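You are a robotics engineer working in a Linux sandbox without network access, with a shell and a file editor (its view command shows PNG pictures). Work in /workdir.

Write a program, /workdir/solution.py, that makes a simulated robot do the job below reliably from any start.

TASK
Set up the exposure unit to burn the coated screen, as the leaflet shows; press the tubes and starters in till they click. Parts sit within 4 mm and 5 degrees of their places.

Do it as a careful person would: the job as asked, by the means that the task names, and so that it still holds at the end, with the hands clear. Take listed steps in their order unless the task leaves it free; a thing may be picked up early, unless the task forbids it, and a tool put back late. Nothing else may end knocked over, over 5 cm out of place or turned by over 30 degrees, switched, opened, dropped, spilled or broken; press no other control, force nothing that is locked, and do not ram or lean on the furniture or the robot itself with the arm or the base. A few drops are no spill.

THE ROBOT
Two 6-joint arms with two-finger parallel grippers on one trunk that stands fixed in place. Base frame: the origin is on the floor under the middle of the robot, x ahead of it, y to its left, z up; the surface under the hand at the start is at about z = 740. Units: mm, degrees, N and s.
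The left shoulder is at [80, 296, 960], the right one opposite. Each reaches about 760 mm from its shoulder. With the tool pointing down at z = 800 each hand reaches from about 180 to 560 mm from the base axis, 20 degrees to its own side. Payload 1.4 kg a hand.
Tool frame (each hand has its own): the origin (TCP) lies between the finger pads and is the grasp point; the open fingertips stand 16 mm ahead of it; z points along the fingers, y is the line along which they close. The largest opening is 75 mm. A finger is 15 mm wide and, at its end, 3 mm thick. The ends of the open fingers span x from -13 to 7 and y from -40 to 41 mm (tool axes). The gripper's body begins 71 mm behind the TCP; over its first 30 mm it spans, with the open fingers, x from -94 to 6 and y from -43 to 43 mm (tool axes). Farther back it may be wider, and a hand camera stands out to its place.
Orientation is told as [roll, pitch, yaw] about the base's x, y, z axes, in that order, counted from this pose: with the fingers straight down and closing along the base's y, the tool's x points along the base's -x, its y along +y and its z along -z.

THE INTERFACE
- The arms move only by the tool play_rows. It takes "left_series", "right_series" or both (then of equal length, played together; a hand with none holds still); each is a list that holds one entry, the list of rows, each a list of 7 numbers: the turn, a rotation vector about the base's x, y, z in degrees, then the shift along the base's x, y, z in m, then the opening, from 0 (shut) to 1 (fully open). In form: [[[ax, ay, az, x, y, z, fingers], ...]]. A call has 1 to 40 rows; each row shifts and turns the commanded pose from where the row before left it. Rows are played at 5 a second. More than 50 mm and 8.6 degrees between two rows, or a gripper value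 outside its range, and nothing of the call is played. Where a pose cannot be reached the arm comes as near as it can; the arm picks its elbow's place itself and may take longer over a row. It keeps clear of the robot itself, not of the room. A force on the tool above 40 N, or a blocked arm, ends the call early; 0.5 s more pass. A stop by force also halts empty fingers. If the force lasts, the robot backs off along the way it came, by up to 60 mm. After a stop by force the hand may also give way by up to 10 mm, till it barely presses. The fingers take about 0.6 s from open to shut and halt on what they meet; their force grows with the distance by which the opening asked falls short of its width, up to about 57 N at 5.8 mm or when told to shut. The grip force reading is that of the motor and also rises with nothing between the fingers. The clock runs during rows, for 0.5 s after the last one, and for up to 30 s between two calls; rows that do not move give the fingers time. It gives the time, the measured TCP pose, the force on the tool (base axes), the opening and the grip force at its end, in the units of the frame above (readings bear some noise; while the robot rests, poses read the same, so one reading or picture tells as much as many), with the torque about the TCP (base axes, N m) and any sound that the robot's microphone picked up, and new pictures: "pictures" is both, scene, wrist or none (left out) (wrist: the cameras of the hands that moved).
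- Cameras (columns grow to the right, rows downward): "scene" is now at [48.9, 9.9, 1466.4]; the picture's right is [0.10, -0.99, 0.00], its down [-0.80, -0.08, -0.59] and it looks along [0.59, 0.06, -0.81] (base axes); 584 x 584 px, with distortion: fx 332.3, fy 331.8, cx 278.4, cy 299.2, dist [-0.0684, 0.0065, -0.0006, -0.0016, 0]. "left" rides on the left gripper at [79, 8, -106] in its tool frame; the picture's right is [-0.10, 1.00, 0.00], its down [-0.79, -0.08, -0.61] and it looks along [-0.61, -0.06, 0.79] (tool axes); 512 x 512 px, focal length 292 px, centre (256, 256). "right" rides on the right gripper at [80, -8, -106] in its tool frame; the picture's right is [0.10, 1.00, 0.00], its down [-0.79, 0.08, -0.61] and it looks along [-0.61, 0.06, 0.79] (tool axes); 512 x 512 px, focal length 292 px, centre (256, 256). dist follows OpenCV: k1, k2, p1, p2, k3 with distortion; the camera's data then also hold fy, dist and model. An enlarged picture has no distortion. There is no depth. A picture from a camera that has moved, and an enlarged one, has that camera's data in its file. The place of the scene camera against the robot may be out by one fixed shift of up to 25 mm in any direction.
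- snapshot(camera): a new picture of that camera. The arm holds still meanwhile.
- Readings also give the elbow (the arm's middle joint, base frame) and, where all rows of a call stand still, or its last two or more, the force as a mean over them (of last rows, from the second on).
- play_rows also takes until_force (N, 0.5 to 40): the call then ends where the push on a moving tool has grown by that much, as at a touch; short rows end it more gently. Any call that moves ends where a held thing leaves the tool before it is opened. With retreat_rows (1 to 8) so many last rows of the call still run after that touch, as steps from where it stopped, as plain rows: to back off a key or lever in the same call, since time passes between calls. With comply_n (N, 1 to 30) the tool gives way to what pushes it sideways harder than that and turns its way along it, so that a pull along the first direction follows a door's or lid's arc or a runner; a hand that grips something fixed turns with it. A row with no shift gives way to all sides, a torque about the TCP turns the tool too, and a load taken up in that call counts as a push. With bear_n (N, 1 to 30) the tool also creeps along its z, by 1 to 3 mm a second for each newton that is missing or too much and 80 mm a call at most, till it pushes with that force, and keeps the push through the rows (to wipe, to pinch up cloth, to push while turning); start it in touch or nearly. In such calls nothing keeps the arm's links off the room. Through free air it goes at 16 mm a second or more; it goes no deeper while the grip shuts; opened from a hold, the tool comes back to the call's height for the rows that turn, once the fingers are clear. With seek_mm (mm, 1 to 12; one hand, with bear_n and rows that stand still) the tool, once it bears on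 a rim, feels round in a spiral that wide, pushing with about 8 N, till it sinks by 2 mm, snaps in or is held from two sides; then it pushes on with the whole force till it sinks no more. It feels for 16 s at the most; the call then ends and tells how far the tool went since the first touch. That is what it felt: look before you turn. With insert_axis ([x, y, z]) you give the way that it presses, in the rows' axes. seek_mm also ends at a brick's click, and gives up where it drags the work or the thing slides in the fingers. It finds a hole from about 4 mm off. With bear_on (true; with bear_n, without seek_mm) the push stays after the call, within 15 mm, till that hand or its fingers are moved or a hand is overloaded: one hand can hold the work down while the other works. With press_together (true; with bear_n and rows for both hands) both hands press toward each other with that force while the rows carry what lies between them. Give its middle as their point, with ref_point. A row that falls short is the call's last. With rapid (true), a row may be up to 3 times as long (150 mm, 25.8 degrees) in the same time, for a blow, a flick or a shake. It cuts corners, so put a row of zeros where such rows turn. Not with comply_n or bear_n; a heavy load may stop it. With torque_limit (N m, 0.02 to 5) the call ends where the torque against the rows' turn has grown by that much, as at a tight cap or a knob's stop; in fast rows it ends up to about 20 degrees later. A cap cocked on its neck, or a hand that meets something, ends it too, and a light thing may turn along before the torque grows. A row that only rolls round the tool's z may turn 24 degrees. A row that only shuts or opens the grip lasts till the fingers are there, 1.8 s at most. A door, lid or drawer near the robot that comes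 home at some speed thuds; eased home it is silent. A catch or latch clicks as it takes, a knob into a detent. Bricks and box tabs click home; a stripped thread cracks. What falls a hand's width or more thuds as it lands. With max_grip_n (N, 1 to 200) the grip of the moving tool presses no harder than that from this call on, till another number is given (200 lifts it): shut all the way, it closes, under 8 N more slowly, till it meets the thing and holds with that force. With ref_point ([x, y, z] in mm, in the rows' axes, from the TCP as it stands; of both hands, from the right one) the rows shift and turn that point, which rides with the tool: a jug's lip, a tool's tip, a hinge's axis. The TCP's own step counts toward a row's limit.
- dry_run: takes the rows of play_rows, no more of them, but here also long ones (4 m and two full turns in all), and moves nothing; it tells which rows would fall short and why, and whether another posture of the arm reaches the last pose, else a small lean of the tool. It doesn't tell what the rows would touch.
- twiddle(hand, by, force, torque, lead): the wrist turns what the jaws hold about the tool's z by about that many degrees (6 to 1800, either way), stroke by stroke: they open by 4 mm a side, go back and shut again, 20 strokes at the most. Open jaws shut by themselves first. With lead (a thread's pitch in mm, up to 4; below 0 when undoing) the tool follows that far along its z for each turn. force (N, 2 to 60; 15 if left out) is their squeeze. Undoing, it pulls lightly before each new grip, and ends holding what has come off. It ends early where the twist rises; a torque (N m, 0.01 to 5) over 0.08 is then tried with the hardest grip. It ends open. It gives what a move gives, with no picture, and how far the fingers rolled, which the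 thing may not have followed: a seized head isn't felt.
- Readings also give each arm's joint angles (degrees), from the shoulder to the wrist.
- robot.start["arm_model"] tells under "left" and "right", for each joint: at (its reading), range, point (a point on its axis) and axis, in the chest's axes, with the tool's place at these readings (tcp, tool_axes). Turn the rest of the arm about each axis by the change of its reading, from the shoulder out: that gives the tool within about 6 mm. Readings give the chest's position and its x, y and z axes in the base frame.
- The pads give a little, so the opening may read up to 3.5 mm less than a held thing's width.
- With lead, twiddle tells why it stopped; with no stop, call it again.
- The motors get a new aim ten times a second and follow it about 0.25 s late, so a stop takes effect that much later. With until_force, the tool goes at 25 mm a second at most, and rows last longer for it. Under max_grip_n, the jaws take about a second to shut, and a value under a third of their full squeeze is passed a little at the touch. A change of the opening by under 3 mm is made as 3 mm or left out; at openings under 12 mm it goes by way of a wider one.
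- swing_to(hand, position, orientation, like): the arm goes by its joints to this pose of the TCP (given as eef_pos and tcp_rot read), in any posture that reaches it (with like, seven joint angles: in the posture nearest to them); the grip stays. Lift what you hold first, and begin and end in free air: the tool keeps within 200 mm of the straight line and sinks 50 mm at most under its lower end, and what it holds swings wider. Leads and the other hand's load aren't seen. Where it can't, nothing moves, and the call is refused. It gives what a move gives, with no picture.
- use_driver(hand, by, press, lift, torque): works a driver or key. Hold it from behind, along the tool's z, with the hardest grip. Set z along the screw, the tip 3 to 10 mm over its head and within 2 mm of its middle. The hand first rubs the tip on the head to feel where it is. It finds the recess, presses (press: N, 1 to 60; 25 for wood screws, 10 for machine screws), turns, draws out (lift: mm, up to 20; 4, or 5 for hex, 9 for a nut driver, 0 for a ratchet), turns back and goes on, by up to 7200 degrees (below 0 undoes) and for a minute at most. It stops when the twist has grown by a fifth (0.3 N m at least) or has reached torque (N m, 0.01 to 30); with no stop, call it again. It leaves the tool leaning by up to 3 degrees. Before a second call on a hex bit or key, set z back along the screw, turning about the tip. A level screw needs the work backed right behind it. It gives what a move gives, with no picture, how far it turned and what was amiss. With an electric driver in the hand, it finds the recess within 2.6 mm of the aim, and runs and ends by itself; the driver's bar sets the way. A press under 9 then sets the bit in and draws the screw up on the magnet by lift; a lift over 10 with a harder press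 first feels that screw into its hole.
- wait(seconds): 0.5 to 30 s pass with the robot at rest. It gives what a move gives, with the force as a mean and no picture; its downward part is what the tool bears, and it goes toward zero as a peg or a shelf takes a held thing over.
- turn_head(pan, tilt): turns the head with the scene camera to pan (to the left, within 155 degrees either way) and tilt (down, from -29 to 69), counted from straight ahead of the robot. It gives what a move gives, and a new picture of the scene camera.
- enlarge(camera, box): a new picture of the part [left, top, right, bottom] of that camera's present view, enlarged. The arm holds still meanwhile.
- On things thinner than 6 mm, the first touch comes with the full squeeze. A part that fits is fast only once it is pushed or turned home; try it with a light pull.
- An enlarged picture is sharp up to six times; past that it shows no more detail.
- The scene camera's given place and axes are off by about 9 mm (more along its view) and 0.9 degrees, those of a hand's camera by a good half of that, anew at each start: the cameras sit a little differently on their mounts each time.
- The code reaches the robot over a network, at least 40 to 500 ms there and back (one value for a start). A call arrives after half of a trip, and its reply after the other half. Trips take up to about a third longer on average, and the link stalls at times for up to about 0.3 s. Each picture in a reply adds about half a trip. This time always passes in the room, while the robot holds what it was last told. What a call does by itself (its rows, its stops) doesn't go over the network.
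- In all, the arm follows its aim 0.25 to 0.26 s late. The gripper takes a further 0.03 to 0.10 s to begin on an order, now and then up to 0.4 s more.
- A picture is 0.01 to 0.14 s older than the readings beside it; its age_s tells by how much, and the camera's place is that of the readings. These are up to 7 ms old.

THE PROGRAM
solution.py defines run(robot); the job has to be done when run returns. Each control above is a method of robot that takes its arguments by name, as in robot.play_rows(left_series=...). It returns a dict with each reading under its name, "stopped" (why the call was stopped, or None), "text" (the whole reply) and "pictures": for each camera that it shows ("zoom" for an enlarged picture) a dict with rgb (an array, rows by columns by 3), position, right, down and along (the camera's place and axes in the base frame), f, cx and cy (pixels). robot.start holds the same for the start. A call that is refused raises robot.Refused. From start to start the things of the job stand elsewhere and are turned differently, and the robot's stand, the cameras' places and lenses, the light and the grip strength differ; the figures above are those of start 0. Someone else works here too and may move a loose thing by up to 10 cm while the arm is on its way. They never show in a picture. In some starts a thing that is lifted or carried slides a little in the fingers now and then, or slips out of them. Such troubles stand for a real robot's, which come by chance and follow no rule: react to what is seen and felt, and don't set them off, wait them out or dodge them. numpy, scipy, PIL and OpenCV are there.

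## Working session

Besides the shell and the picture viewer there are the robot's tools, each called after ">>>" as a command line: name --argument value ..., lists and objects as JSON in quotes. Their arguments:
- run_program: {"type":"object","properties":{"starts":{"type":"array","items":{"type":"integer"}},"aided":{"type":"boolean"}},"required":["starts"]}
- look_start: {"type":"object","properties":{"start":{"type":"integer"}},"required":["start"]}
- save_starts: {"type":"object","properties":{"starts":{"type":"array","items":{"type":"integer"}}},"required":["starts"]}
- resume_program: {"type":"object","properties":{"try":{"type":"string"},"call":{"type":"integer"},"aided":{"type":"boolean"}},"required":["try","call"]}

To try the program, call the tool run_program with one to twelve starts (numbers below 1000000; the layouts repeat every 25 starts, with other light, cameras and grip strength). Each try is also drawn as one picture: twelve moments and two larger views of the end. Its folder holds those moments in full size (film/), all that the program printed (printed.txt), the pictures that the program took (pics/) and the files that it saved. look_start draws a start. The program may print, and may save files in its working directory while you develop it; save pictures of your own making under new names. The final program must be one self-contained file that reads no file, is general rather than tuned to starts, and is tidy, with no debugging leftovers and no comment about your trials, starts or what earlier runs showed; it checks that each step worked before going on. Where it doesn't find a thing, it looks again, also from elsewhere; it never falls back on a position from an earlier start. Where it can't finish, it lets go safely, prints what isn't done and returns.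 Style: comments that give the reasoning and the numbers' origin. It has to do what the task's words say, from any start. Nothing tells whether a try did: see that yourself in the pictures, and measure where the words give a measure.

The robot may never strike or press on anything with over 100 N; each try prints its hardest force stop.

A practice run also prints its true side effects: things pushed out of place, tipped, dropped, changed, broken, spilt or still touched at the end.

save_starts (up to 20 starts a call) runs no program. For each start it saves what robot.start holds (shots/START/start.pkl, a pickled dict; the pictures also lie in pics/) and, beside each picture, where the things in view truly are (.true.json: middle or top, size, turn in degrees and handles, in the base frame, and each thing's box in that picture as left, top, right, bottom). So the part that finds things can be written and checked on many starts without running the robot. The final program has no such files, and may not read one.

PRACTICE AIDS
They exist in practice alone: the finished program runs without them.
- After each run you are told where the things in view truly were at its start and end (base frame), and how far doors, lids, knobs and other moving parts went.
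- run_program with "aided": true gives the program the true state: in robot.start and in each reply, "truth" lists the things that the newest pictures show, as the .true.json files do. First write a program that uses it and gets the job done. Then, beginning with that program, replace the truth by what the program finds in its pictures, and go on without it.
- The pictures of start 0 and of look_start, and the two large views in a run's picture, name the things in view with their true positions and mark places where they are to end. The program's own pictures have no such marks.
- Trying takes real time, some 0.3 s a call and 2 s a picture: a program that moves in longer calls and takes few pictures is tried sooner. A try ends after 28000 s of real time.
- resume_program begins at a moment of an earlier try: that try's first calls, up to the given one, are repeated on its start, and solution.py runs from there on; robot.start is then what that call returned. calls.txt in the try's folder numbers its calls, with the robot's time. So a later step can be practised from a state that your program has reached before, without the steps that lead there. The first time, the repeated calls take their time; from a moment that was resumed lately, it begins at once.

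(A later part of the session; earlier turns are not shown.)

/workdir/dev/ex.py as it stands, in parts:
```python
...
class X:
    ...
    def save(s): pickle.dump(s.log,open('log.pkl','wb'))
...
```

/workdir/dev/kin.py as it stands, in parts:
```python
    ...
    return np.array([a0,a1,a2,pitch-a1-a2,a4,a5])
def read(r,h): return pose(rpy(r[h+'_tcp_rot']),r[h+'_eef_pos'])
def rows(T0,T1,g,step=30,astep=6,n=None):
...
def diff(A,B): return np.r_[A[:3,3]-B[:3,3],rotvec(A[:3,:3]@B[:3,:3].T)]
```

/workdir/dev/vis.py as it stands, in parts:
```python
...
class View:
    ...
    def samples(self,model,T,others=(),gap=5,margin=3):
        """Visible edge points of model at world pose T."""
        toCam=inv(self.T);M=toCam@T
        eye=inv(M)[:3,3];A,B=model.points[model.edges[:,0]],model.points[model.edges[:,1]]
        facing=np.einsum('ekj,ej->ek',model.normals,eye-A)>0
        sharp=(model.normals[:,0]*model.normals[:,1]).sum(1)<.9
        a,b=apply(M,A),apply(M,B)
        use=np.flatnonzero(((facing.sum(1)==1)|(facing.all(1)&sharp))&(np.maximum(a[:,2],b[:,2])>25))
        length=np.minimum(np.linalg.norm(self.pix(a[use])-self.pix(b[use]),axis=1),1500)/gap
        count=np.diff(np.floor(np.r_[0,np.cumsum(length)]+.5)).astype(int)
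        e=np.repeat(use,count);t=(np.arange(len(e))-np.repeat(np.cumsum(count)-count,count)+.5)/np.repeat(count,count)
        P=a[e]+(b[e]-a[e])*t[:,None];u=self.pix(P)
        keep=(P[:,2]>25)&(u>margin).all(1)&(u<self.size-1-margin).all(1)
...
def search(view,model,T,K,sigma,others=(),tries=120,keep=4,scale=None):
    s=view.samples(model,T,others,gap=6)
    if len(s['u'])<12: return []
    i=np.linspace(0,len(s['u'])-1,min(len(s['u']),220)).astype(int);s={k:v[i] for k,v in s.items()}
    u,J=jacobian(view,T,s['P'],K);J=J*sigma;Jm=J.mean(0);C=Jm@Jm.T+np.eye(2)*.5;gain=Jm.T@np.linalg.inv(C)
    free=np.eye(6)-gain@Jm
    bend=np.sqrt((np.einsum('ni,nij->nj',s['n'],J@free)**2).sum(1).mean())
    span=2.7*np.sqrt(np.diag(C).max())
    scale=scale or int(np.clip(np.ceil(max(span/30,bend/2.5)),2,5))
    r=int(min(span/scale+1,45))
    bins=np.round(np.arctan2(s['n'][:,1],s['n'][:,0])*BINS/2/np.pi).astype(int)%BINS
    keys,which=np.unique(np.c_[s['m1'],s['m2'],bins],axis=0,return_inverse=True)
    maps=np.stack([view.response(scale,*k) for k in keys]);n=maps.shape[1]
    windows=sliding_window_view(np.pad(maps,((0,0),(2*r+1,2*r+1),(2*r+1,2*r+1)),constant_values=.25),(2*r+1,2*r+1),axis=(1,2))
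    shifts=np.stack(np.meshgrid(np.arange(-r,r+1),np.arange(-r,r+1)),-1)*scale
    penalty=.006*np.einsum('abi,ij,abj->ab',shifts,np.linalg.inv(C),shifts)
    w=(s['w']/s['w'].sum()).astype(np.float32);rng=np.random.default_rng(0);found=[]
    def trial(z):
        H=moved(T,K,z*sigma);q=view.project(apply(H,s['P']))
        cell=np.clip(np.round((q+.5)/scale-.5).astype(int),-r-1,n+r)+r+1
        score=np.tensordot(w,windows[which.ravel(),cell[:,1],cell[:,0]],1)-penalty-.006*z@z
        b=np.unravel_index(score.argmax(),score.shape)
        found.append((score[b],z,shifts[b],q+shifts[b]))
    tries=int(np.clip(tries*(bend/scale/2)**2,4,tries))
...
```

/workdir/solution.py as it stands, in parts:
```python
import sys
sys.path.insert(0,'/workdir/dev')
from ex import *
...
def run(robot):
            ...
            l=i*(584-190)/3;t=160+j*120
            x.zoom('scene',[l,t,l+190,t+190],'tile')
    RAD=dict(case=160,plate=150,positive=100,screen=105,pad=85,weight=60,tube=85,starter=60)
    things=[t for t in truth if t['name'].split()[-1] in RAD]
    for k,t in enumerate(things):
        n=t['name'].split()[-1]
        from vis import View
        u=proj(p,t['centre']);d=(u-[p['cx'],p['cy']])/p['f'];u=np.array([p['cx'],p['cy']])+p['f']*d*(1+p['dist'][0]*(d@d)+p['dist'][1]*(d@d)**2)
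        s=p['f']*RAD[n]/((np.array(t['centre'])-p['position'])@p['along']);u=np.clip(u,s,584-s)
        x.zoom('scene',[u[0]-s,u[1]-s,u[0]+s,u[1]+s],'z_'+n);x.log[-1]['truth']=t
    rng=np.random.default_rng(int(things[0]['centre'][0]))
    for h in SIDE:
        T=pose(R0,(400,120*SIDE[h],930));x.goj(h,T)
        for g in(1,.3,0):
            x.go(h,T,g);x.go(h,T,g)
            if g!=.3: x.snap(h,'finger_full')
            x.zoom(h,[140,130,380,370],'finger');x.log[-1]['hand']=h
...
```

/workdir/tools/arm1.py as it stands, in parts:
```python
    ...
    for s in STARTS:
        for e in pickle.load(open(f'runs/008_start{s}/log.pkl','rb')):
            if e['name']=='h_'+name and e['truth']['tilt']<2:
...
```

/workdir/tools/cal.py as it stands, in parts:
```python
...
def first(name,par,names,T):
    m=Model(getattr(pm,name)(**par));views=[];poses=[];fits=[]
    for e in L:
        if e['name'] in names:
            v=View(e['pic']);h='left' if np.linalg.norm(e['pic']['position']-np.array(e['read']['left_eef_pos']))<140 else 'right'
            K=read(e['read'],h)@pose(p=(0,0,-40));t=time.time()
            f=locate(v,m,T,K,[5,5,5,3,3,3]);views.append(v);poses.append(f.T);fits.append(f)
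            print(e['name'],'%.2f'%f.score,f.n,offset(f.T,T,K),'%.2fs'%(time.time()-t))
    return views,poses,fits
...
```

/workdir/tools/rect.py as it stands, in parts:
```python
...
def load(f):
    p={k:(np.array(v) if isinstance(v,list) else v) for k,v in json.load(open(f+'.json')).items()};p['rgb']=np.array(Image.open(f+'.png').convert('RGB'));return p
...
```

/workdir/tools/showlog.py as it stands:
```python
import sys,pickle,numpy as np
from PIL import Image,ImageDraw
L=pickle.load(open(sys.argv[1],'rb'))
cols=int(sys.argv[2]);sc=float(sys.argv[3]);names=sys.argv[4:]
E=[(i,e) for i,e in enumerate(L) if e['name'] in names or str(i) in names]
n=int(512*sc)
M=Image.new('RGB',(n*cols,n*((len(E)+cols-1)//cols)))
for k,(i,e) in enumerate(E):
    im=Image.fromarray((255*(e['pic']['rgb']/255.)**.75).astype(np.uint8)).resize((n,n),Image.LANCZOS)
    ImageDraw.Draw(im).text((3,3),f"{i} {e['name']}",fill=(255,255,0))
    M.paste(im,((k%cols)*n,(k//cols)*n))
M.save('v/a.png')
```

```bash
mkdir -p /workdir/src; cd /workdir; cat > src/10_geometry.py <<'E'
import cv2
import numpy as np
from numpy.lib.stride_tricks import sliding_window_view
from scipy.spatial import ConvexHull
from scipy.spatial.transform import Rotation

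# ------------------------------------------------------------------------------------------------
# Geometry. Poses are 4 x 4 matrices (or stacks of them); units are mm and degrees.
# ------------------------------------------------------------------------------------------------

X, Y, Z = np.eye(3)
inv = np.linalg.inv
norm = np.linalg.norm


def unit(v):
    return v / norm(v, axis=-1, keepdims=True)


def rot(vector):
    """The rotation matrix of a rotation vector."""
    return Rotation.from_rotvec(np.radians(vector)).as_matrix()


def pose(R=np.eye(3), p=(0, 0, 0)):
    T = np.zeros(np.broadcast_shapes(np.shape(R)[:-2], np.shape(p)[:-1]) + (4, 4))
    T[..., :3, :3], T[..., :3, 3], T[..., 3, 3] = R, p, 1
    return T


def shift(x=0, y=0, z=0):
    return pose(p=(x, y, z))


def turn(axis, degrees):
    return pose(rot(np.multiply.outer(degrees, axis)))


def apply(T, points):
    return np.asarray(points, float) @ T[..., :3, :3].swapaxes(-1, -2) + T[..., None, :3, 3]


def nudge(T, step):
    """T shifted by step[:3] and turned about its own origin by step[3:], both in the outer axes."""
    return pose(rot(step[..., 3:]) @ T[:3, :3], T[:3, 3] + step[..., :3])


def gap(A, B):
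    """The step that nudges B into A."""
    angle = Rotation.from_matrix(A[..., :3, :3] @ B[..., :3, :3].swapaxes(-1, -2)).as_rotvec(degrees=True)
    return np.concatenate([A[..., :3, 3] - B[..., :3, 3], angle], -1)


def heading(v):
    return np.degrees(np.arctan2(v[..., 1], v[..., 0]))


def angle_between(a, b):
    return np.degrees(np.arccos(np.clip((unit(a) * unit(b)).sum(-1), -1, 1)))


def spread(*sigma):
    """A covariance matrix from standard deviations."""
    return np.diag(np.square(np.hstack(sigma), dtype=float))


def turned(cov, R):
    """The covariance of a step, told in other axes."""
    both = np.kron(np.eye(2), R)
    return both @ cov @ both.T


# ------------------------------------------------------------------------------------------------
# The arms' kinematics, with the lengths and ranges of the robot's arm model. The six angles are
# the turn of the shoulder, the pitch of upper arm, forearm and wrist, the hand's sideways lean
# and its roll; side is 1 for the left arm and -1 for the right.
# ------------------------------------------------------------------------------------------------

DOWN = turn(Y, 180)  # the tool at roll, pitch and yaw 0
UPPER_ARM, FOREARM, WRIST, HAND = 264., np.array([245., 0, 60]), 74., np.array([-44., 0, -166.3])
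LOWEST, HIGHEST = np.array([[-148, -88, -88, -178, -88, -118], [148, 118, 85, -2, 88, 118]])


def shoulder(side):
    return np.array([60., 300 * side, 960])


def forward(side, angles):
    """The pose of the TCP."""
    a = np.moveaxis(np.asarray(angles, float), -1, 0)
    return (shift(*shoulder(side)) @ turn(Z, a[0]) @ shift(x=20) @ turn(Y, a[1]) @ shift(z=UPPER_ARM)
            @ turn(Y, a[2]) @ shift(*FOREARM) @ turn(Y, a[3]) @ shift(z=-WRIST) @ turn(X, a[4])
            @ turn(Z, a[5]) @ shift(*HAND) @ DOWN)


def inverse(side, T):
    """The angles for a pose of the TCP, elbow up, and how many mm of reach are left to spare."""
    R = T[..., :3, :3] @ DOWN[:3, :3]
    w = T[..., :3, 3] - R @ HAND - shoulder(side)
    yaw = np.arctan2(w[..., 1], w[..., 0])
    c, s = np.cos(yaw)[..., None], np.sin(yaw)[..., None]
    out, across = c * R[..., 0, :] + s * R[..., 1, :], c * R[..., 1, :] - s * R[..., 0, :]
    pitch = np.arctan2(out[..., 2], R[..., 2, 2])
    lean, roll = -np.arcsin(np.clip(across[..., 2], -1, 1)), np.arctan2(across[..., 0], across[..., 1])
    x = np.hypot(w[..., 0], w[..., 1]) - 20 + WRIST * np.sin(pitch)
    z = w[..., 2] + WRIST * np.cos(pitch)
    a, b, d = UPPER_ARM, norm(FOREARM), np.hypot(x, z)
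    upper = np.arctan2(x, z) - np.arccos(np.clip((a * a + d * d - b * b) / (2 * a * d), -1, 1))
    elbow = np.arccos(np.clip((d * d - a * a - b * b) / (2 * a * b), -1, 1)) - np.arctan2(FOREARM[0], FOREARM[2])
    return np.degrees(np.stack([yaw, upper, elbow, pitch - upper - elbow, lean, roll], -1)), a + b - d
E
cat > src/20_model.py <<'E'
# ------------------------------------------------------------------------------------------------
# Models: things are built of convex solids, each of one material.
# ------------------------------------------------------------------------------------------------

# A material's usual colour in the pictures and the spread of its log brightness. Only the
# differences across an edge are ever used, so the light and a camera's colour cast drop out.
# What lies behind a model is taken for the first one, the wood of the table.
MATERIALS = {
    'wood': ((150, 122, 78), .35), 'blue': ((62, 95, 122), .4), 'black': ((42, 42, 42), .35),
    'hole': ((20, 18, 16), .3), 'white': ((185, 182, 170), .3), 'floor': ((135, 132, 128), .45),
    'yellow': ((205, 165, 35), .3), 'purple': ((78, 55, 125), .35), 'orange': ((190, 95, 38), .3),
    'green': ((45, 115, 62), .3), 'lamp': ((185, 178, 195), .3), 'film': ((175, 175, 178), .3),
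    'beech': ((160, 125, 75), .35), 'steel': ((85, 85, 85), .6), 'mirror': ((105, 85, 55), .5),
    'cap': ((150, 145, 130), .6), 'finger': ((48, 47, 46), .4), 'hand': ((48, 47, 46), .4), 'clear': ((0, 0, 0), 1)}
MATERIAL = {name: i for i, name in enumerate(MATERIALS)}


def block(x0, x1, y0, y1, z0, z1):
    return np.array([(x, y, z) for x in (x0, x1) for y in (y0, y1) for z in (z0, z1)], float)


def prism(axis, start, end, section):
    """A section of (across, z) points, drawn out along 'x' or 'y'."""
    return np.array([(a, u, z) if axis == 'x' else (u, a, z) for a in (start, end) for u, z in section], float)


def lathe(profile, x=0, y=0, sides=24):
    """A profile of (radius, z) points, spun about an upright axis through x, y."""
    a = np.arange(sides) * 2 * np.pi / sides
    return np.vstack([np.c_[x + r * np.cos(a), y + r * np.sin(a), np.full(sides, z)] for r, z in profile])


def mirrored(solids, *axes):
    """The solids together with their mirror images along the given axes."""
    for axis in axes:
        solids = solids + [(points * (1 - 2 * axis), *rest) for points, *rest in solids]
    return solids


class Model:
    """Solids are (corner points, material) or (corner points, material, radius of the edges).

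    'clear' solids are in the way but not seen; 'hand' solids hide things but are not looked for.
    """

    def __init__(self, solids):
        self.solids, edges, normals, rounding = [], [], [], []
        for points, material, *radius in solids:
            hull = ConvexHull(points)
            planes = hull.equations
            same = np.abs(planes[:, None] - planes[None]).max(2) < 1e-4
            self.solids.append((planes[np.unique(same.argmax(1))], MATERIAL[material], points))
            for i, (face, neighbours) in enumerate(zip(hull.simplices, hull.neighbors)):
                for k, j in enumerate(neighbours):
                    if i < j and not same[i, j] and material not in ('clear', 'hand'):
                        edges.append(points[np.delete(face, k)])
                        normals.append(planes[[i, j], :3])
                        rounding.append(sum(radius))
        self.edges, self.normals, self.rounding = np.array(edges), np.array(normals), np.array(rounding)
        self.boxes = np.array([(points.min(0), points.max(0)) for *_, points in self.solids])
        self.centres, self.radii = self.boxes.mean(1), norm(self.boxes[:, 1] - self.boxes[:, 0], axis=1) / 2
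        self.opaque = np.array([material != MATERIAL['clear'] for _, material, _ in self.solids])
        points = np.vstack([points for *_, points in self.solids])
        self.corners = points[ConvexHull(points).vertices]
        self.radius = norm(np.ptp(points, axis=0)) / 2


def cast(bodies, rays):
    """Depth, material and normal where unit rays from the origin first meet the (model, pose) bodies."""
    depth, material, normal = np.full(len(rays), np.inf), np.zeros(len(rays), int), np.zeros((len(rays), 3))
    for model, T in bodies:
        R = T[:3, :3]
        origin, directions = -R.T @ T[:3, 3], rays @ R
        centres = model.centres - origin
        near = (centres ** 2).sum(1)[:, None] - (centres @ directions.T) ** 2 < model.radii[:, None] ** 2
        for k in np.flatnonzero(near.any(1) & model.opaque):
            planes, stuff, _ = model.solids[k]
            i = np.flatnonzero(near[k])
            slope = directions[i] @ planes[:, :3].T
            t = -(planes[:, :3] @ origin + planes[:, 3]) / np.where(np.abs(slope) < 1e-9, 1e-9, slope)
            entries = np.where(slope <= -1e-9, t, -np.inf)
            entry = entries.max(1)
            hit = (entry < np.where(slope > -1e-9, t, np.inf).min(1)) & (entry > 0) & (entry < depth[i])
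            i = i[hit]
            depth[i], material[i], normal[i] = entry[hit], stuff, planes[entries.argmax(1)[hit], :3] @ R.T
    return depth, material, normal
E
cat > src/40_vision.py <<'E'
# ------------------------------------------------------------------------------------------------
# Vision: a model's pose in a camera's frame is found by laying its edges on those of the picture.
# ------------------------------------------------------------------------------------------------

def tone(rgb):
    """Log brightness, log red over green and log green over blue; 12 levels calm the dark pixels."""
    return np.log(np.asarray(rgb, np.float32) + 12) @ np.float32([[1 / 3, 1, 0], [1 / 3, -1, 1], [1 / 3, 0, -1]])


# For each pair of materials: the step of tone that their edge should show, in units of its spread.
# Where that is under 1.3 the step may have either sign, and any change of brightness will do.
_TONES = tone([colour for colour, _ in MATERIALS.values()])
_VARIANCES = np.square([(brightness, .07, .1) for _, brightness in MATERIALS.values()])
STEP_SPREAD = np.sqrt(_VARIANCES[:, None] + _VARIANCES[None])
STEP = (_TONES[:, None] - _TONES[None]) / STEP_SPREAD
CONTRAST = norm(STEP, axis=2)
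SIGNED = CONTRAST > 1.3
DIRECTIONS = 24  # into which edges are sorted for the coarse search


class View:
    """A picture without distortion. `given` is the camera's pose as the robot tells it."""

    def __init__(self, picture):
        self.rgb, self.f, self.size = picture['rgb'], picture['f'], len(picture['rgb'])
        self.centre = np.array([picture['cx'], picture['cy']]) - .5  # pixels' middles at whole numbers
        if 'dist' in picture:
            lens, ideal = (np.array([[self.f, 0, self.centre[0]], [0, fy, self.centre[1]], [0, 0, 1]])
                           for fy in (picture['fy'], self.f))
            self.rgb = cv2.undistort(self.rgb, lens, np.array(picture['dist'], float), None, ideal)
        self.smooth = cv2.GaussianBlur(self.rgb.astype(np.float32), (0, 0), .8)
        u, _, v = np.linalg.svd(np.c_[picture['right'], picture['down'], picture['along']])
        self.given = pose(u @ v, picture['position'])
        self.maps = {}

    def pixel(self, points):
        return self.centre + self.f * points[..., :2] / np.maximum(points[..., 2:], 1)

    def ray(self, pixels):
        return unit(np.c_[(pixels - self.centre) / self.f, np.ones(len(pixels))])

    def linearise(self, M, points):
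        """The pixels of a model's points at pose M, and how they move as M is nudged."""
        arms = points @ M[:3, :3].T
        seen = arms + M[:3, 3]
        moves = np.concatenate([np.broadcast_to(np.eye(3), (len(points), 3, 3)),
                                np.radians(1) * np.cross(np.eye(3), arms[:, None])], 1)
        slopes = (moves[..., :2] - moves[..., 2:] * (seen[:, :2] / seen[:, 2:])[:, None]) / seen[:, 2, None, None]
        return self.pixel(seen), self.f * slopes.transpose(0, 2, 1)

    def samples(self, model, M, others, spacing):
        """Points on the model's visible edges, some pixels apart, with what lies on either side."""
        eye = inv(M)[:3, 3]
        facing = np.einsum('ekj,ej->ek', model.normals, eye - model.edges[:, 0]) > 0
        crease = facing.all(1) & (model.normals.prod(1).sum(1) < .9)
        ends = apply(M, model.edges)
        edge = np.flatnonzero(((facing.sum(1) == 1) | crease) & (ends[..., 2].max(1) > 25))
        lengths = np.minimum(norm(np.diff(self.pixel(ends[edge]), axis=1)[:, 0], axis=1), 1500) / spacing
        counts = np.diff(np.floor(np.r_[0, np.cumsum(lengths)] + .5)).astype(int)
        edge = np.repeat(edge, counts)
        part = (np.arange(len(edge)) - np.repeat(np.cumsum(counts) - counts, counts) + .5) / np.repeat(counts, counts)
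        along = model.edges[edge, 1] - model.edges[edge, 0]
        points = model.edges[edge, 0] + along * part[:, None]
        seen = apply(M, points)
        pixels = self.pixel(seen)
        bodies = [(model, M), *others]
        keep = np.flatnonzero((seen[:, 2] > 25) & (pixels > 3).all(1) & (pixels < self.size - 4).all(1))
        keep = keep[cast(bodies, unit(seen[keep]))[0] > norm(seen[keep], axis=1) - .5]
        edge, along, points, pixels = edge[keep], along[keep], points[keep], pixels[keep]
        normals = unit(self.pixel(apply(M, points + .1 * unit(along))) - pixels + 1e-12)[:, ::-1] * (-1, 1)
        _, stuff, faces = cast(bodies, self.ray(np.vstack([pixels + 1.5 * normals, pixels - 1.5 * normals])))
        stuff, faces = stuff.reshape(2, -1), faces.reshape(2, -1, 3)
        keep = (stuff[0] != stuff[1]) | (faces.prod(0).sum(1) < .9)
        # A rounded edge shows a little inside the sharp one, and as a crease it is blurred.
        both, radius = model.normals[edge].sum(1), model.rounding[edge]
        outward = unit(np.cross(along, eye - points))
        outward *= np.sign((outward * both).sum(1, keepdims=True))
        points = points + radius[:, None] * (np.where(crease[edge, None], unit(both), outward) - both)
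        weights = np.clip(CONTRAST[stuff[0], stuff[1]] / 3, .3, 1) * np.where(crease[edge] & (radius > 0), .5, 1)
        normals = normals * np.where(stuff[0] < stuff[1], -1, 1)[:, None]
        return points[keep], normals[keep], np.sort(stuff, 0)[::-1, keep], weights[keep]

    def peaks(self, pixels, normals, pairs, reach):
        """How well the picture's edges along each normal suit the pair of materials, and where they lie."""
        steps = np.arange(-reach - 3, reach + 4)
        lines = pixels[:, None] + steps[:, None] * normals[:, None]
        sideways = normals[:, None, ::-1] * (1.5, -1.5)
        colours = sum(cv2.remap(self.smooth, np.float32(lines + k * sideways), None, cv2.INTER_LINEAR,
                                borderMode=cv2.BORDER_REPLICATE) for k in (-1, 0, 1)) / 3
        slopes = norm(colours[:, 2:] - colours[:, :-2], axis=2)
        before, slope, after = slopes[:, 1:-3], slopes[:, 2:-2], slopes[:, 3:-1]
        peak = (slope >= before) & (slope > after)
        places = steps[3:-3] + peak * .5 * (before - after) / np.minimum(before - 2 * slope + after, -1e-6)
        strength = np.tanh(slope / (colours[:, 3:-3].mean(2) + 25) / .16)  # a step of a sixth is a clear edge
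        tones, pairs = tone(colours), tuple(pairs)
        step = (tones[:, 5:-1] - tones[:, 1:-5]) / STEP_SPREAD[pairs][:, None]
        alike = (step * STEP[pairs][:, None]).sum(2) / (norm(step, axis=2) * CONTRAST[pairs][:, None] + 1e-6)
        return peak * strength * np.where(SIGNED[pairs][:, None], np.clip((alike - .15) / .5, 0, 1), 1), places

    def response(self, scale, first, second, direction):
        """A shrunk map, 0 to 1, of the edges between two materials that run in one direction."""
        key = scale, first, second, direction
        if scale not in self.maps:
            tones = tone(cv2.resize(self.smooth, None, fx=1 / scale, fy=1 / scale, interpolation=cv2.INTER_AREA))
            self.maps[scale] = [cv2.Sobel(tones, -1, dx, 1 - dx) / 4 for dx in (1, 0)]
        pair = first, second
        if key[:3] not in self.maps:
            # Full marks go to 0.4 of the expected step, or to a change of brightness by a quarter.
            gauge = STEP[pair] / STEP_SPREAD[pair] / CONTRAST[pair] ** 2 / .4 if SIGNED[pair] else X / .25
            self.maps[key[:3]] = [slope @ np.float32(gauge) for slope in self.maps[scale]]
        if key not in self.maps:
            dx, dy = self.maps[key[:3]]
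            c, s = np.float32([f(direction * 2 * np.pi / DIRECTIONS) for f in (np.cos, np.sin)])
            across = dx * c + dy * s
            sharp = np.clip((across if SIGNED[pair] else np.abs(across)) - 1.2 * np.abs(dy * c - dx * s), 0, 1)
            self.maps[key] = .3 * sharp + .7 * cv2.blur(cv2.dilate(sharp, np.ones((3, 3), np.uint8)), (3, 3))
        return self.maps[key]


class Fit:
    """A pose M in the camera's frame; score is the share of the model's edges that the picture bears out.

    info and pull are the normal equations of the picture alone, for a step from the expected pose.
    """

    def __init__(self, M, score=0., count=0, info=None, pull=None):
        self.M, self.score, self.count, self.info, self.pull = M, score, count, info, pull


def search(view, model, M, root, others, tries=120):
    """Likely poses around M, best first; root @ root.T is the covariance of M.

    Shapes of the outline are drawn at random, and each is slid over the picture as a whole.
    """
    points, normals, pairs, weights = view.samples(model, M, others, 6)
    if len(points) < 12:
        return
    few = np.linspace(0, len(points) - 1, min(len(points), 220)).astype(int)
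    points, normals, pairs, weights = points[few], normals[few], pairs[:, few], np.float32(weights[few])
    slopes = view.linearise(M, points)[1] @ root
    slide = slopes.mean(0)
    cov = slide @ slide.T + np.eye(2) / 2
    gain = slide.T @ inv(cov)
    reshape = np.eye(6) - gain @ slide
    bend = np.sqrt((np.einsum('ni,nij->nj', normals, slopes @ reshape) ** 2).sum(1).mean())
    span = 2.7 * np.sqrt(cov.diagonal().max())
    scale = int(np.clip(np.ceil(max(span / 30, bend / 2.5)), 2, 6))
    r = int(min(span / scale + 1, 45))
    directions = np.round(heading(normals) * DIRECTIONS / 360).astype(int) % DIRECTIONS
    keys, which = np.unique(np.c_[pairs.T, directions], axis=0, return_inverse=True)
    maps = np.stack([view.response(scale, *key) for key in keys])
    border = 2 * r + 1
    padded = np.pad(maps, ((0, 0), (border, border), (border, border)), constant_values=.25)
    windows = sliding_window_view(padded, (border, border), axis=(1, 2))
    slides = np.stack(np.meshgrid(*[np.arange(-r, r + 1) * scale] * 2), -1)
    unlikely = np.einsum('abi,ij,abj->ab', slides, inv(cov), slides)
    random, found = np.random.default_rng(0), []
    tries = int(np.clip(tries * (bend / scale / 2) ** 2, 4, tries))
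    for k in range(tries * 3 // 2):
        z = reshape @ random.normal(size=6)
        z = 1.2 * z * (k > 0) if k < tries else found[k % 3][1] + .4 * z  # the last third polish the best
        pixels = view.pixel(apply(nudge(M, root @ z), points))
        cells = np.clip(np.round((pixels + .5) / scale - .5).astype(int), -r - 1, maps.shape[1] + r) + r + 1
        scores = np.tensordot(weights / weights.sum(), windows[which.ravel(), cells[:, 1], cells[:, 0]], 1)
        scores = scores - .006 * (unlikely + z @ z)
        best = np.unravel_index(scores.argmax(), scores.shape)
        found.append((scores[best], z, gain @ slides[best], pixels + slides[best]))
        found.sort(key=lambda entry: -entry[0])
    given = []
    for _, z, extra, pixels in found:
        if all(np.abs(pixels - other).max() > 3 * scale for other in given):
            given.append(pixels)
            z = z + extra
            for _ in range(2):
                now, slopes = view.linearise(nudge(M, root @ z), points)
                A = (slopes @ root).reshape(-1, 6)
                z = z + np.linalg.solve(A.T @ A + np.eye(6) * len(points) * .05, A.T @ (pixels - now).ravel())
            yield nudge(M, root @ z), scale


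def refine(view, model, M, expected, root, others, reaches, spacing=5):
    """Pull the model's edges onto the picture's, looking so many pixels to either side."""
    for reach in reaches:
        points, normals, pairs, weights = view.samples(model, M, others, spacing)
        if len(points) < 12:
            return Fit(M)
        start, rows = view.pixel(apply(M, points)), np.arange(len(points))
        strengths, places = view.peaks(start, normals, pairs, reach)
        for tolerance in np.geomspace(reach / 1.6, max(reach / 5, .7), 5):
            pixels, slopes = view.linearise(M, points)
            slopes = np.einsum('ni,nij->nj', normals, slopes)
            misses = places - ((pixels - start) * normals).sum(1)[:, None]
            likely = strengths * np.exp(-.5 * (misses / tolerance) ** 2)
            best = likely.argmax(1)
            trusted = slopes * (likely[rows, best] * weights / (2 * tolerance) ** 2)[:, None]
            info = trusted.T @ slopes
            pull = trusted.T @ misses[rows, best] + info @ gap(M, expected)
            M = nudge(expected, root @ np.linalg.solve(root.T @ info @ root + np.eye(6), root.T @ pull))
    score = (strengths * np.exp(-.5 * (misses / 1.2) ** 2)).max(1) @ weights / weights.sum()
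    return Fit(M, score, len(points), info, pull)


def locate(view, model, expected, cov, others=(), starts=3):
    """The best fit of a model that is expected at a pose with that covariance."""
    root = np.linalg.cholesky(cov + 1e-6 * np.eye(6))
    fits = [refine(view, model, M, expected, root, others, (2 * scale + 1, 4), 7)
            for _, (M, scale) in zip(range(starts), search(view, model, expected, root, others))]
    best = max(fits, key=lambda fit: fit.score, default=Fit(expected))
    return refine(view, model, best.M, expected, root, others, (4, 3))
E
cat > tools/build.py <<'E'
import glob,sys
src='\n\n'.join(open(f).read().rstrip('\n')+'\n' for f in sorted(glob.glob('/workdir/src/*.py')))
open('/workdir/dev/core.py','w').write(src)
if 'final' in sys.argv: open('/workdir/solution.py','w').write(src)
print(len(src.splitlines()),'lines')
E
cat > dev/dbg.py <<'E'
from core import *
import pickle,time,json
from PIL import Image
np.set_printoptions(precision=2,suppress=True,linewidth=170)
def draw(view,items,zoom=1,text='',gamma=.75):
    """items: (model, M, others)"""
    im=cv2.resize((255*(view.rgb/255.)**gamma).astype(np.uint8),None,fx=zoom,fy=zoom,interpolation=cv2.INTER_CUBIC)
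    for model,M,others in items:
        P,n,pairs,w=view.samples(model,M,others,5)
        if not len(P): continue
        u=view.pixel(apply(M,P));s,pl=view.peaks(u,n,pairs,3);like=(s*np.exp(-.5*(pl/1.2)**2)).max(1)
        for q,l in zip(u,like): cv2.circle(im,tuple(int(x*16) for x in((q+.5)*zoom-.5)),16,(0,255,0) if l>.4 else (255,0,0),-1,shift=4)
    cv2.putText(im,text,(5,20),0,.6,(255,255,0),2)
    return im
def sheet(ims,cols,f='/workdir/v/a.png',size=None):
    if size: ims=[cv2.resize(i,(size,size),interpolation=cv2.INTER_AREA) for i in ims]
    h=max(i.shape[0] for i in ims);n=max(i.shape[1] for i in ims);M=np.zeros((h*((len(ims)+cols-1)//cols),n*cols,3),np.uint8)
    for k,i in enumerate(ims): M[k//cols*h:k//cols*h+i.shape[0],k%cols*n:k%cols*n+i.shape[1]]=i
    Image.fromarray(M).save(f)
def readpose(r,h): return pose(Rotation.from_euler('xyz',r[h+'_tcp_rot'],degrees=True).as_matrix()@DOWN[:3,:3],r[h+'_eef_pos'])
STARTS=[0,1,2,3,4,5,7,8,11,12,13,14]
E
cat > tools/fing.py <<'E'
import sys;sys.path.insert(0,'/workdir/dev')
from dbg import *
from scipy.optimize import least_squares
ZS=[16,8,-2,-14,-28]
P0=dict(xs=6.5,dx=0.,o0=2.4,o1=3.6,o2=5.5,o3=8.5,o4=13,xb=-7,sl=1.28,i0=0.,i1=0.,ib=0.,c=1.)
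def solids(p,w):
    def sec(k):
        z=ZS[k];d=16-z;xs=p['xs']+p['dx']*d/44;yi=w/2+p['i0']+p['i1']*d/44;xb=p['xb']-p['sl']*d;yb=yi+p['ib']*d/44
        return [(xs,yi,z),(xs,w/2+p['o%d'%k],z),(xb,yb,z),(xb,max(w/2+p['o%d'%k],yb+1),z)]
    return mirrored([(np.array(sec(k)+sec(k+1),float),'finger') for k in range(4)],Y)
G=[]
for s in STARTS:
    L=pickle.load(open(f'runs/008_start{s}/log.pkl','rb'))
    for h in('left','right'):
        es=[e for e in L if e['name']=='finger' and e['hand']==h]
        vs=[(View(e['pic']),e['read'][h+'_width']) for e in es]
        G.append(dict(s=s,h=h,views=vs,M0=inv(vs[0][0].given)@readpose(es[0]['read'],h)))
print([w for _,w in G[0]['views']],[w for _,w in G[5]['views']])
cov=spread(3.5,3.5,5,.4,.4,.4)
def cut(model):
    # keep only edges that run along the finger, and those of the tip
    z=model.edges[:,:,2];k=(z[:,0]!=z[:,1])|(z[:,0]==16);k&=model.normals.prod(1).sum(1)<.9
    model.edges,model.normals,model.rounding=model.edges[k],model.normals[k],model.rounding[k];return model
p=dict(P0);keys=[k for k in p if k not in('xs','c')]
for g in G:
    v,w=g['views'][0];f=locate(v,cut(Model(solids(p,w))),g['M0'],cov);g['M']=f.M
for it,reach in enumerate((9,7,6,5,4,4,3)):
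    Hs=np.eye(len(keys))/4;bs=np.zeros(len(keys));sc=[]
    for g in G:
        A=[];B=[];E=[]
        for v,w in g['views']:
            m=cut(Model(solids(p,w)));P,n,pairs,wt=v.samples(m,g['M'],[],5);u,J=v.linearise(g['M'],P)
            st,pl=v.peaks(u,n,pairs,reach);like=st*np.exp(-.5*(pl/(reach/2.2))**2);b=like.argmax(1);i=np.arange(len(b));W=np.sqrt(like[i,b]*wt)/2;sc.append(like[i,b].mean())
            V=np.vstack([s[0] for s in solids(p,w)]);e0=((m.edges[:,:,None]-V)**2).sum(-1).argmin(-1)
            a,bb=m.edges[:,0],m.edges[:,1];t=np.clip(((P[:,None]-a)*(bb-a)).sum(-1)/((bb-a)**2).sum(-1),0,1);k=norm(a+t[...,None]*(bb-a)-P[:,None],axis=-1).argmin(1);t=t[i,k][:,None]
            D=[]
            for key in keys:
                dV=(np.vstack([s[0] for s in solids({**p,key:p[key]+.01},w)])-V)/.01;dP=dV[e0[k,0]]*(1-t)+dV[e0[k,1]]*t
                D.append(np.einsum('ni,nij,nj->n',n,J[:,:,:3],dP@g['M'][:3,:3].T))
            A.append(np.einsum('ni,nij->nj',n,J)*W[:,None]);B.append(np.array(D).T*W[:,None]);E.append(pl[i,b]*W)
        S=np.sqrt(inv(cov));A=np.vstack(A+[S]);B=np.vstack(B+[np.zeros((6,len(keys)))]);E=np.r_[np.concatenate(E),-S@gap(g['M'],g['M0'])]
        g['sys']=A,B,E;Q=np.linalg.pinv(A);B2=B-A@Q@B;Hs+=B2.T@B2;bs+=B2.T@(E-A@Q@E)
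    d=np.linalg.solve(Hs,bs)
    for k,x in zip(keys,d): p[k]+=x
    for g in G: A,B,E=g['sys'];g['M']=nudge(g['M'],np.linalg.pinv(A)@(E-B@d))
    print('%.2f'%np.mean(sc),{k:round(x,2) for k,x in p.items()})
O=np.array([gap(inv(g['M']),inv(g['M0'])) for g in G]);print('camera offset in tool axes mean',O.mean(0),'sd',O.std(0))
for g,o in list(zip(G,O))[:8]: print(g['s'],g['h'],gap(inv(g['M0']@inv(g['M'])@np.eye(4)),np.eye(4)),(g['M0']@inv(g['M']))[:3,3])
sheet([draw(v,[(cut(Model(solids(p,w))),g['M'],[])],1) for g in(G[0],G[9]) for v,w in g['views']],3)
E
python tools/build.py; time python tools/fing.py
```

```text
409 lines
[75.0, 22.4, 0.0] [75.0, 22.8, 0.0]
0.42 {'xs': 6.5, 'dx': np.float64(1.82), 'o0': np.float64(2.35), 'o1': np.float64(3.62), 'o2': np.float64(5.03), 'o3': np.float64(7.69), 'o4': np.float64(12.52), 'xb': np.float64(-4.33), 'sl': np.float64(1.29), 'i0': np.float64(-0.01), 'i1': np.float64(-0.06), 'ib': np.float64(0.75), 'c': 1.0}
0.43 {'xs': 6.5, 'dx': np.float64(2.48), 'o0': np.float64(2.36), 'o1': np.float64(3.6), 'o2': np.float64(4.92), 'o3': np.float64(7.24), 'o4': np.float64(12.29), 'xb': np.float64(-4.09), 'sl': np.float64(1.24), 'i0': np.float64(-0.07), 'i1': np.float64(0.0), 'ib': np.float64(1.17), 'c': 1.0}
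0.42 {'xs': 6.5, 'dx': np.float64(2.84), 'o0': np.float64(2.35), 'o1': np.float64(3.55), 'o2': np.float64(4.85), 'o3': np.float64(6.97), 'o4': np.float64(12.06), 'xb': np.float64(-4.33), 'sl': np.float64(1.17), 'i0': np.float64(-0.12), 'i1': np.float64(0.05), 'ib': np.float64(1.43), 'c': 1.0}
0.41 {'xs': 6.5, 'dx': np.float64(3.02), 'o0': np.float64(2.35), 'o1': np.float64(3.51), 'o2': np.float64(4.78), 'o3': np.float64(6.79), 'o4': np.float64(11.89), 'xb': np.float64(-4.8), 'sl': np.float64(1.1), 'i0': np.float64(-0.16), 'i1': np.float64(0.07), 'ib': np.float64(1.57), 'c': 1.0}
0.38 {'xs': 6.5, 'dx': np.float64(3.13), 'o0': np.float64(2.37), 'o1': np.float64(3.49), 'o2': np.float64(4.73), 'o3': np.float64(6.66), 'o4': np.float64(11.77), 'xb': np.float64(-5.34), 'sl': np.float64(1.02), 'i0': np.float64(-0.18), 'i1': np.float64(0.07), 'ib': np.float64(1.56), 'c': 1.0}
0.40 {'xs': 6.5, 'dx': np.float64(3.24), 'o0': np.float64(2.38), 'o1': np.float64(3.47), 'o2': np.float64(4.69), 'o3': np.float64(6.57), 'o4': np.float64(11.69), 'xb': np.float64(-5.95), 'sl': np.float64(0.94), 'i0': np.float64(-0.19), 'i1': np.float64(0.07), 'ib': np.float64(1.53), 'c': 1.0}
0.36 {'xs': 6.5, 'dx': np.float64(3.38), 'o0': np.float64(2.46), 'o1': np.float64(3.47), 'o2': np.float64(4.63), 'o3': np.float64(6.46), 'o4': np.float64(11.6), 'xb': np.float64(-6.35), 'sl': np.float64(0.89), 'i0': np.float64(-0.18), 'i1': np.float64(0.05), 'ib': np.float64(1.52), 'c': 1.0}
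camera offset in tool axes mean [ 1.85  0.47 -0.22  0.02  0.    0.13] sd [5.46 3.11 4.83 0.44 0.28 0.39]
0 left [-0.01  4.22  9.23  0.28  0.03 -0.44] [ 0.05 -4.26 -9.2 ]
0 right [ 3.7   2.31 -3.64  0.14  0.15 -0.23] [-3.7  -2.32  3.64]
1 left [ 5.89  0.46 -8.58 -0.09 -0.73 -0.44] [-5.78 -0.52  8.66]
1 right [ 2.21 -1.65  4.73  0.13  0.18  0.6 ] [-2.17  1.66 -4.74]
2 left [ 0.61  1.91  5.24  0.07 -0.09 -0.31] [-0.6  -1.92 -5.23]
2 right [-4.65  3.77 -1.46 -0.51  0.3   0.13] [ 4.64 -3.8   1.45]
3 left [-4.43 -0.21  5.73  0.61  1.28 -0.32] [ 4.55  0.18 -5.63]
3 right [ 2.27  4.76 -1.04 -0.28  0.53 -0.32] [-2.25 -4.78  1.  ]
real	0m6.933s
user	0m9.184s
sys	0m0.825s
```

View /workdir/v/a.png

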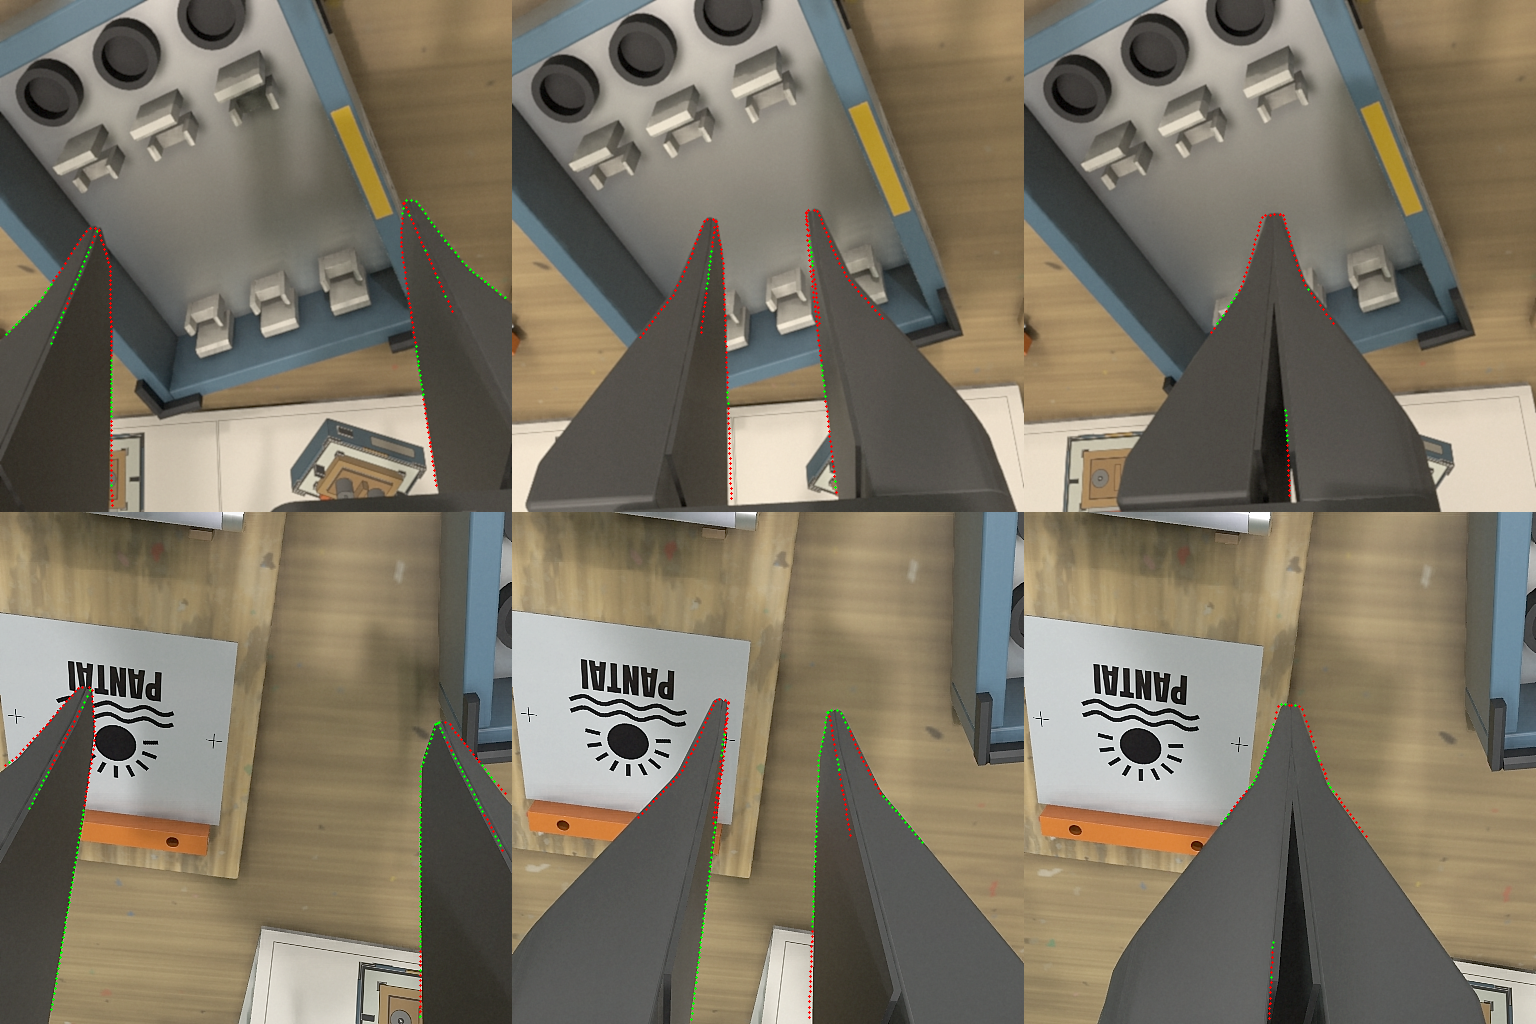

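```bash
cd /workdir; python - <<'E'
s=open('src/20_model.py').read()
s=s.replace("'finger': ((48, 47, 46), .4)","'finger': ((150, 122, 78), .4)")
s=s.replace("# What lies behind a model is taken for the first one, the wood of the table.","# What lies behind a model is taken for the first one, the wood of the table. Anything may lie\n# behind a finger, so it is given that same colour, which expects no particular step.")
open('src/20_model.py','w').write(s)
s=open('tools/fing.py').read()
s=s.replace("k&=model.normals.prod(1).sum(1)<.9","k&=model.normals.prod(1).sum(1)<.9;k&=~((model.normals[:,:,0]>.9).any(1)&((model.normals[:,:,1]*np.sign(model.edges[:,:,1].mean(1,keepdims=True)))<-.9).any(1))")
s=s.replace("P0=dict(xs=6.5,dx=0.,o0=2.4,o1=3.6,o2=5.5,o3=8.5,o4=13,xb=-7,sl=1.28,i0=0.,i1=0.,ib=0.,c=1.)","P0=dict(xs=6.5,dx=0.,o0=2.4,o1=3.5,o2=4.7,o3=6.6,o4=11.6,xb=-6,sl=1.,i0=0.,i1=0.,ib=1.,c=1.)")
s=s.replace("not in('xs','c')","not in('xs','c','dx','i1')").replace("{k:round(x,2) for k,x in p.items()}","' '.join('%s=%.2f'%i for i in p.items())")
s=s.replace("(9,7,6,5,4,4,3)","(12,12,9,9,7,7,6,5,4,4,3,3,3)")
s=s[:s.index("for g,o in list")]+"print(np.array([(g['M0']@inv(g['M']))[:3,3] for g in G]).round(1).tolist())\nsheet([draw(v,[(cut(Model(solids(p,w))),g['M'],[])],1) for g in(G[1],G[6]) for v,w in g['views']],3,size=400)\n"
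open('tools/fing.py','w').write(s)
E
python tools/build.py; time python tools/fing.py | tail -5
```

```text
410 lines
0.66 xs=6.50 dx=0.00 o0=1.85 o1=3.37 o2=4.99 o3=7.89 o4=14.17 xb=-8.20 sl=0.90 i0=-0.37 i1=0.00 ib=2.24 c=1.00
0.66 xs=6.50 dx=0.00 o0=1.86 o1=3.37 o2=4.99 o3=7.89 o4=14.23 xb=-8.23 sl=0.90 i0=-0.37 i1=0.00 ib=2.24 c=1.00
0.66 xs=6.50 dx=0.00 o0=1.86 o1=3.37 o2=4.99 o3=7.90 o4=14.28 xb=-8.23 sl=0.90 i0=-0.37 i1=0.00 ib=2.23 c=1.00
camera offset in tool axes mean [-0.22  0.5   2.38  0.03  0.07  0.08] sd [4.68 3.22 4.41 0.22 0.1  0.2 ]
[[-0.5, -3.1, -8.2], [-3.8, -1.5, 4.9], [-4.0, -0.5, 11.0], [-2.1, 2.2, -2.9], [0.3, -1.3, -4.2], [4.3, -4.7, 3.0], [4.4, 0.9, 6.4], [-3.6, -6.1, 5.3], [3.1, -5.4, -5.7], [-2.7, -0.3, 8.9], [5.4, -1.8, 2.2], [2.3, -0.8, -4.1], [-0.3, 1.0, 6.8], [0.5, 0.7, 9.1], [4.8, -1.4, 3.7], [-0.6, -1.0, 5.9], [4.2, 1.0, 8.7], [-2.2, -4.3, -7.5], [0.2, -2.4, -3.3], [6.2, -1.5, 1.0], [-4.0, 5.2, 3.7], [0.3, -1.3, -1.3], [-1.7, -2.4, 10.9], [3.6, -2.6, -6.6]]
real	0m7.607s
user	0m12.410s
sys	0m0.349s
```

View /workdir/v/a.png

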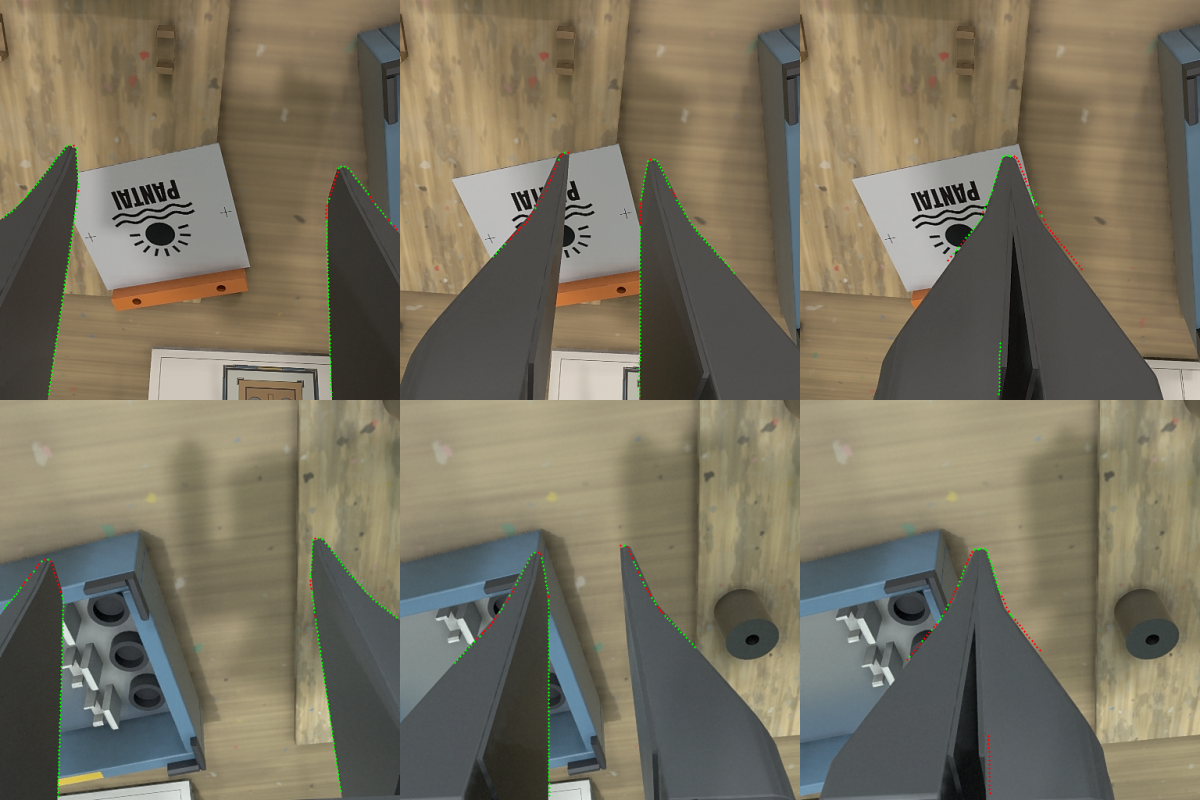

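```bash
cd /workdir; sed -i "s/for e in es\]/for e in es[:2]]/; s/for v,w in g\['views'\]\],3,size=400/for v,w in g['views']],4,size=380/" tools/fing.py; python tools/fing.py | tail -4; python tools/showlog.py runs/007_start0/log.pkl 6 0.4 $(seq 0 40)
```

```text
0.87 xs=6.50 dx=0.00 o0=2.74 o1=4.26 o2=5.85 o3=8.68 o4=14.83 xb=-7.08 sl=0.84 i0=-0.07 i1=0.00 ib=1.67 c=1.00
0.87 xs=6.50 dx=0.00 o0=2.73 o1=4.26 o2=5.85 o3=8.68 o4=14.83 xb=-7.10 sl=0.84 i0=-0.07 i1=0.00 ib=1.67 c=1.00
camera offset in tool axes mean [ 1.19  0.34  0.58 -0.01  0.04  0.03] sd [4.71 3.3  4.4  0.28 0.14 0.21]
[[-0.1, -2.9, -10.7], [-3.8, -1.9, 2.8], [-4.9, -0.1, 8.6], [-2.9, 1.9, -5.1], [-0.3, -1.2, -6.5], [4.3, -5.1, 0.9], [4.6, 0.8, 4.1], [-3.4, -6.3, 3.1], [2.8, -5.2, -8.1], [-2.1, -0.3, 6.6], [6.3, -1.9, -0.0], [1.4, -1.1, -6.3], [-0.3, 0.8, 4.5], [0.4, 1.9, 6.5], [4.7, -1.8, 1.6], [-0.7, -1.6, 3.8], [4.1, 0.7, 6.5], [-1.6, -4.4, -9.8], [-0.0, -2.5, -5.6], [5.2, -1.4, -1.3], [-4.1, 4.8, 1.7], [-0.2, -1.1, -3.7], [-2.5, -1.8, 8.4], [3.4, -2.5, -8.9]]
```

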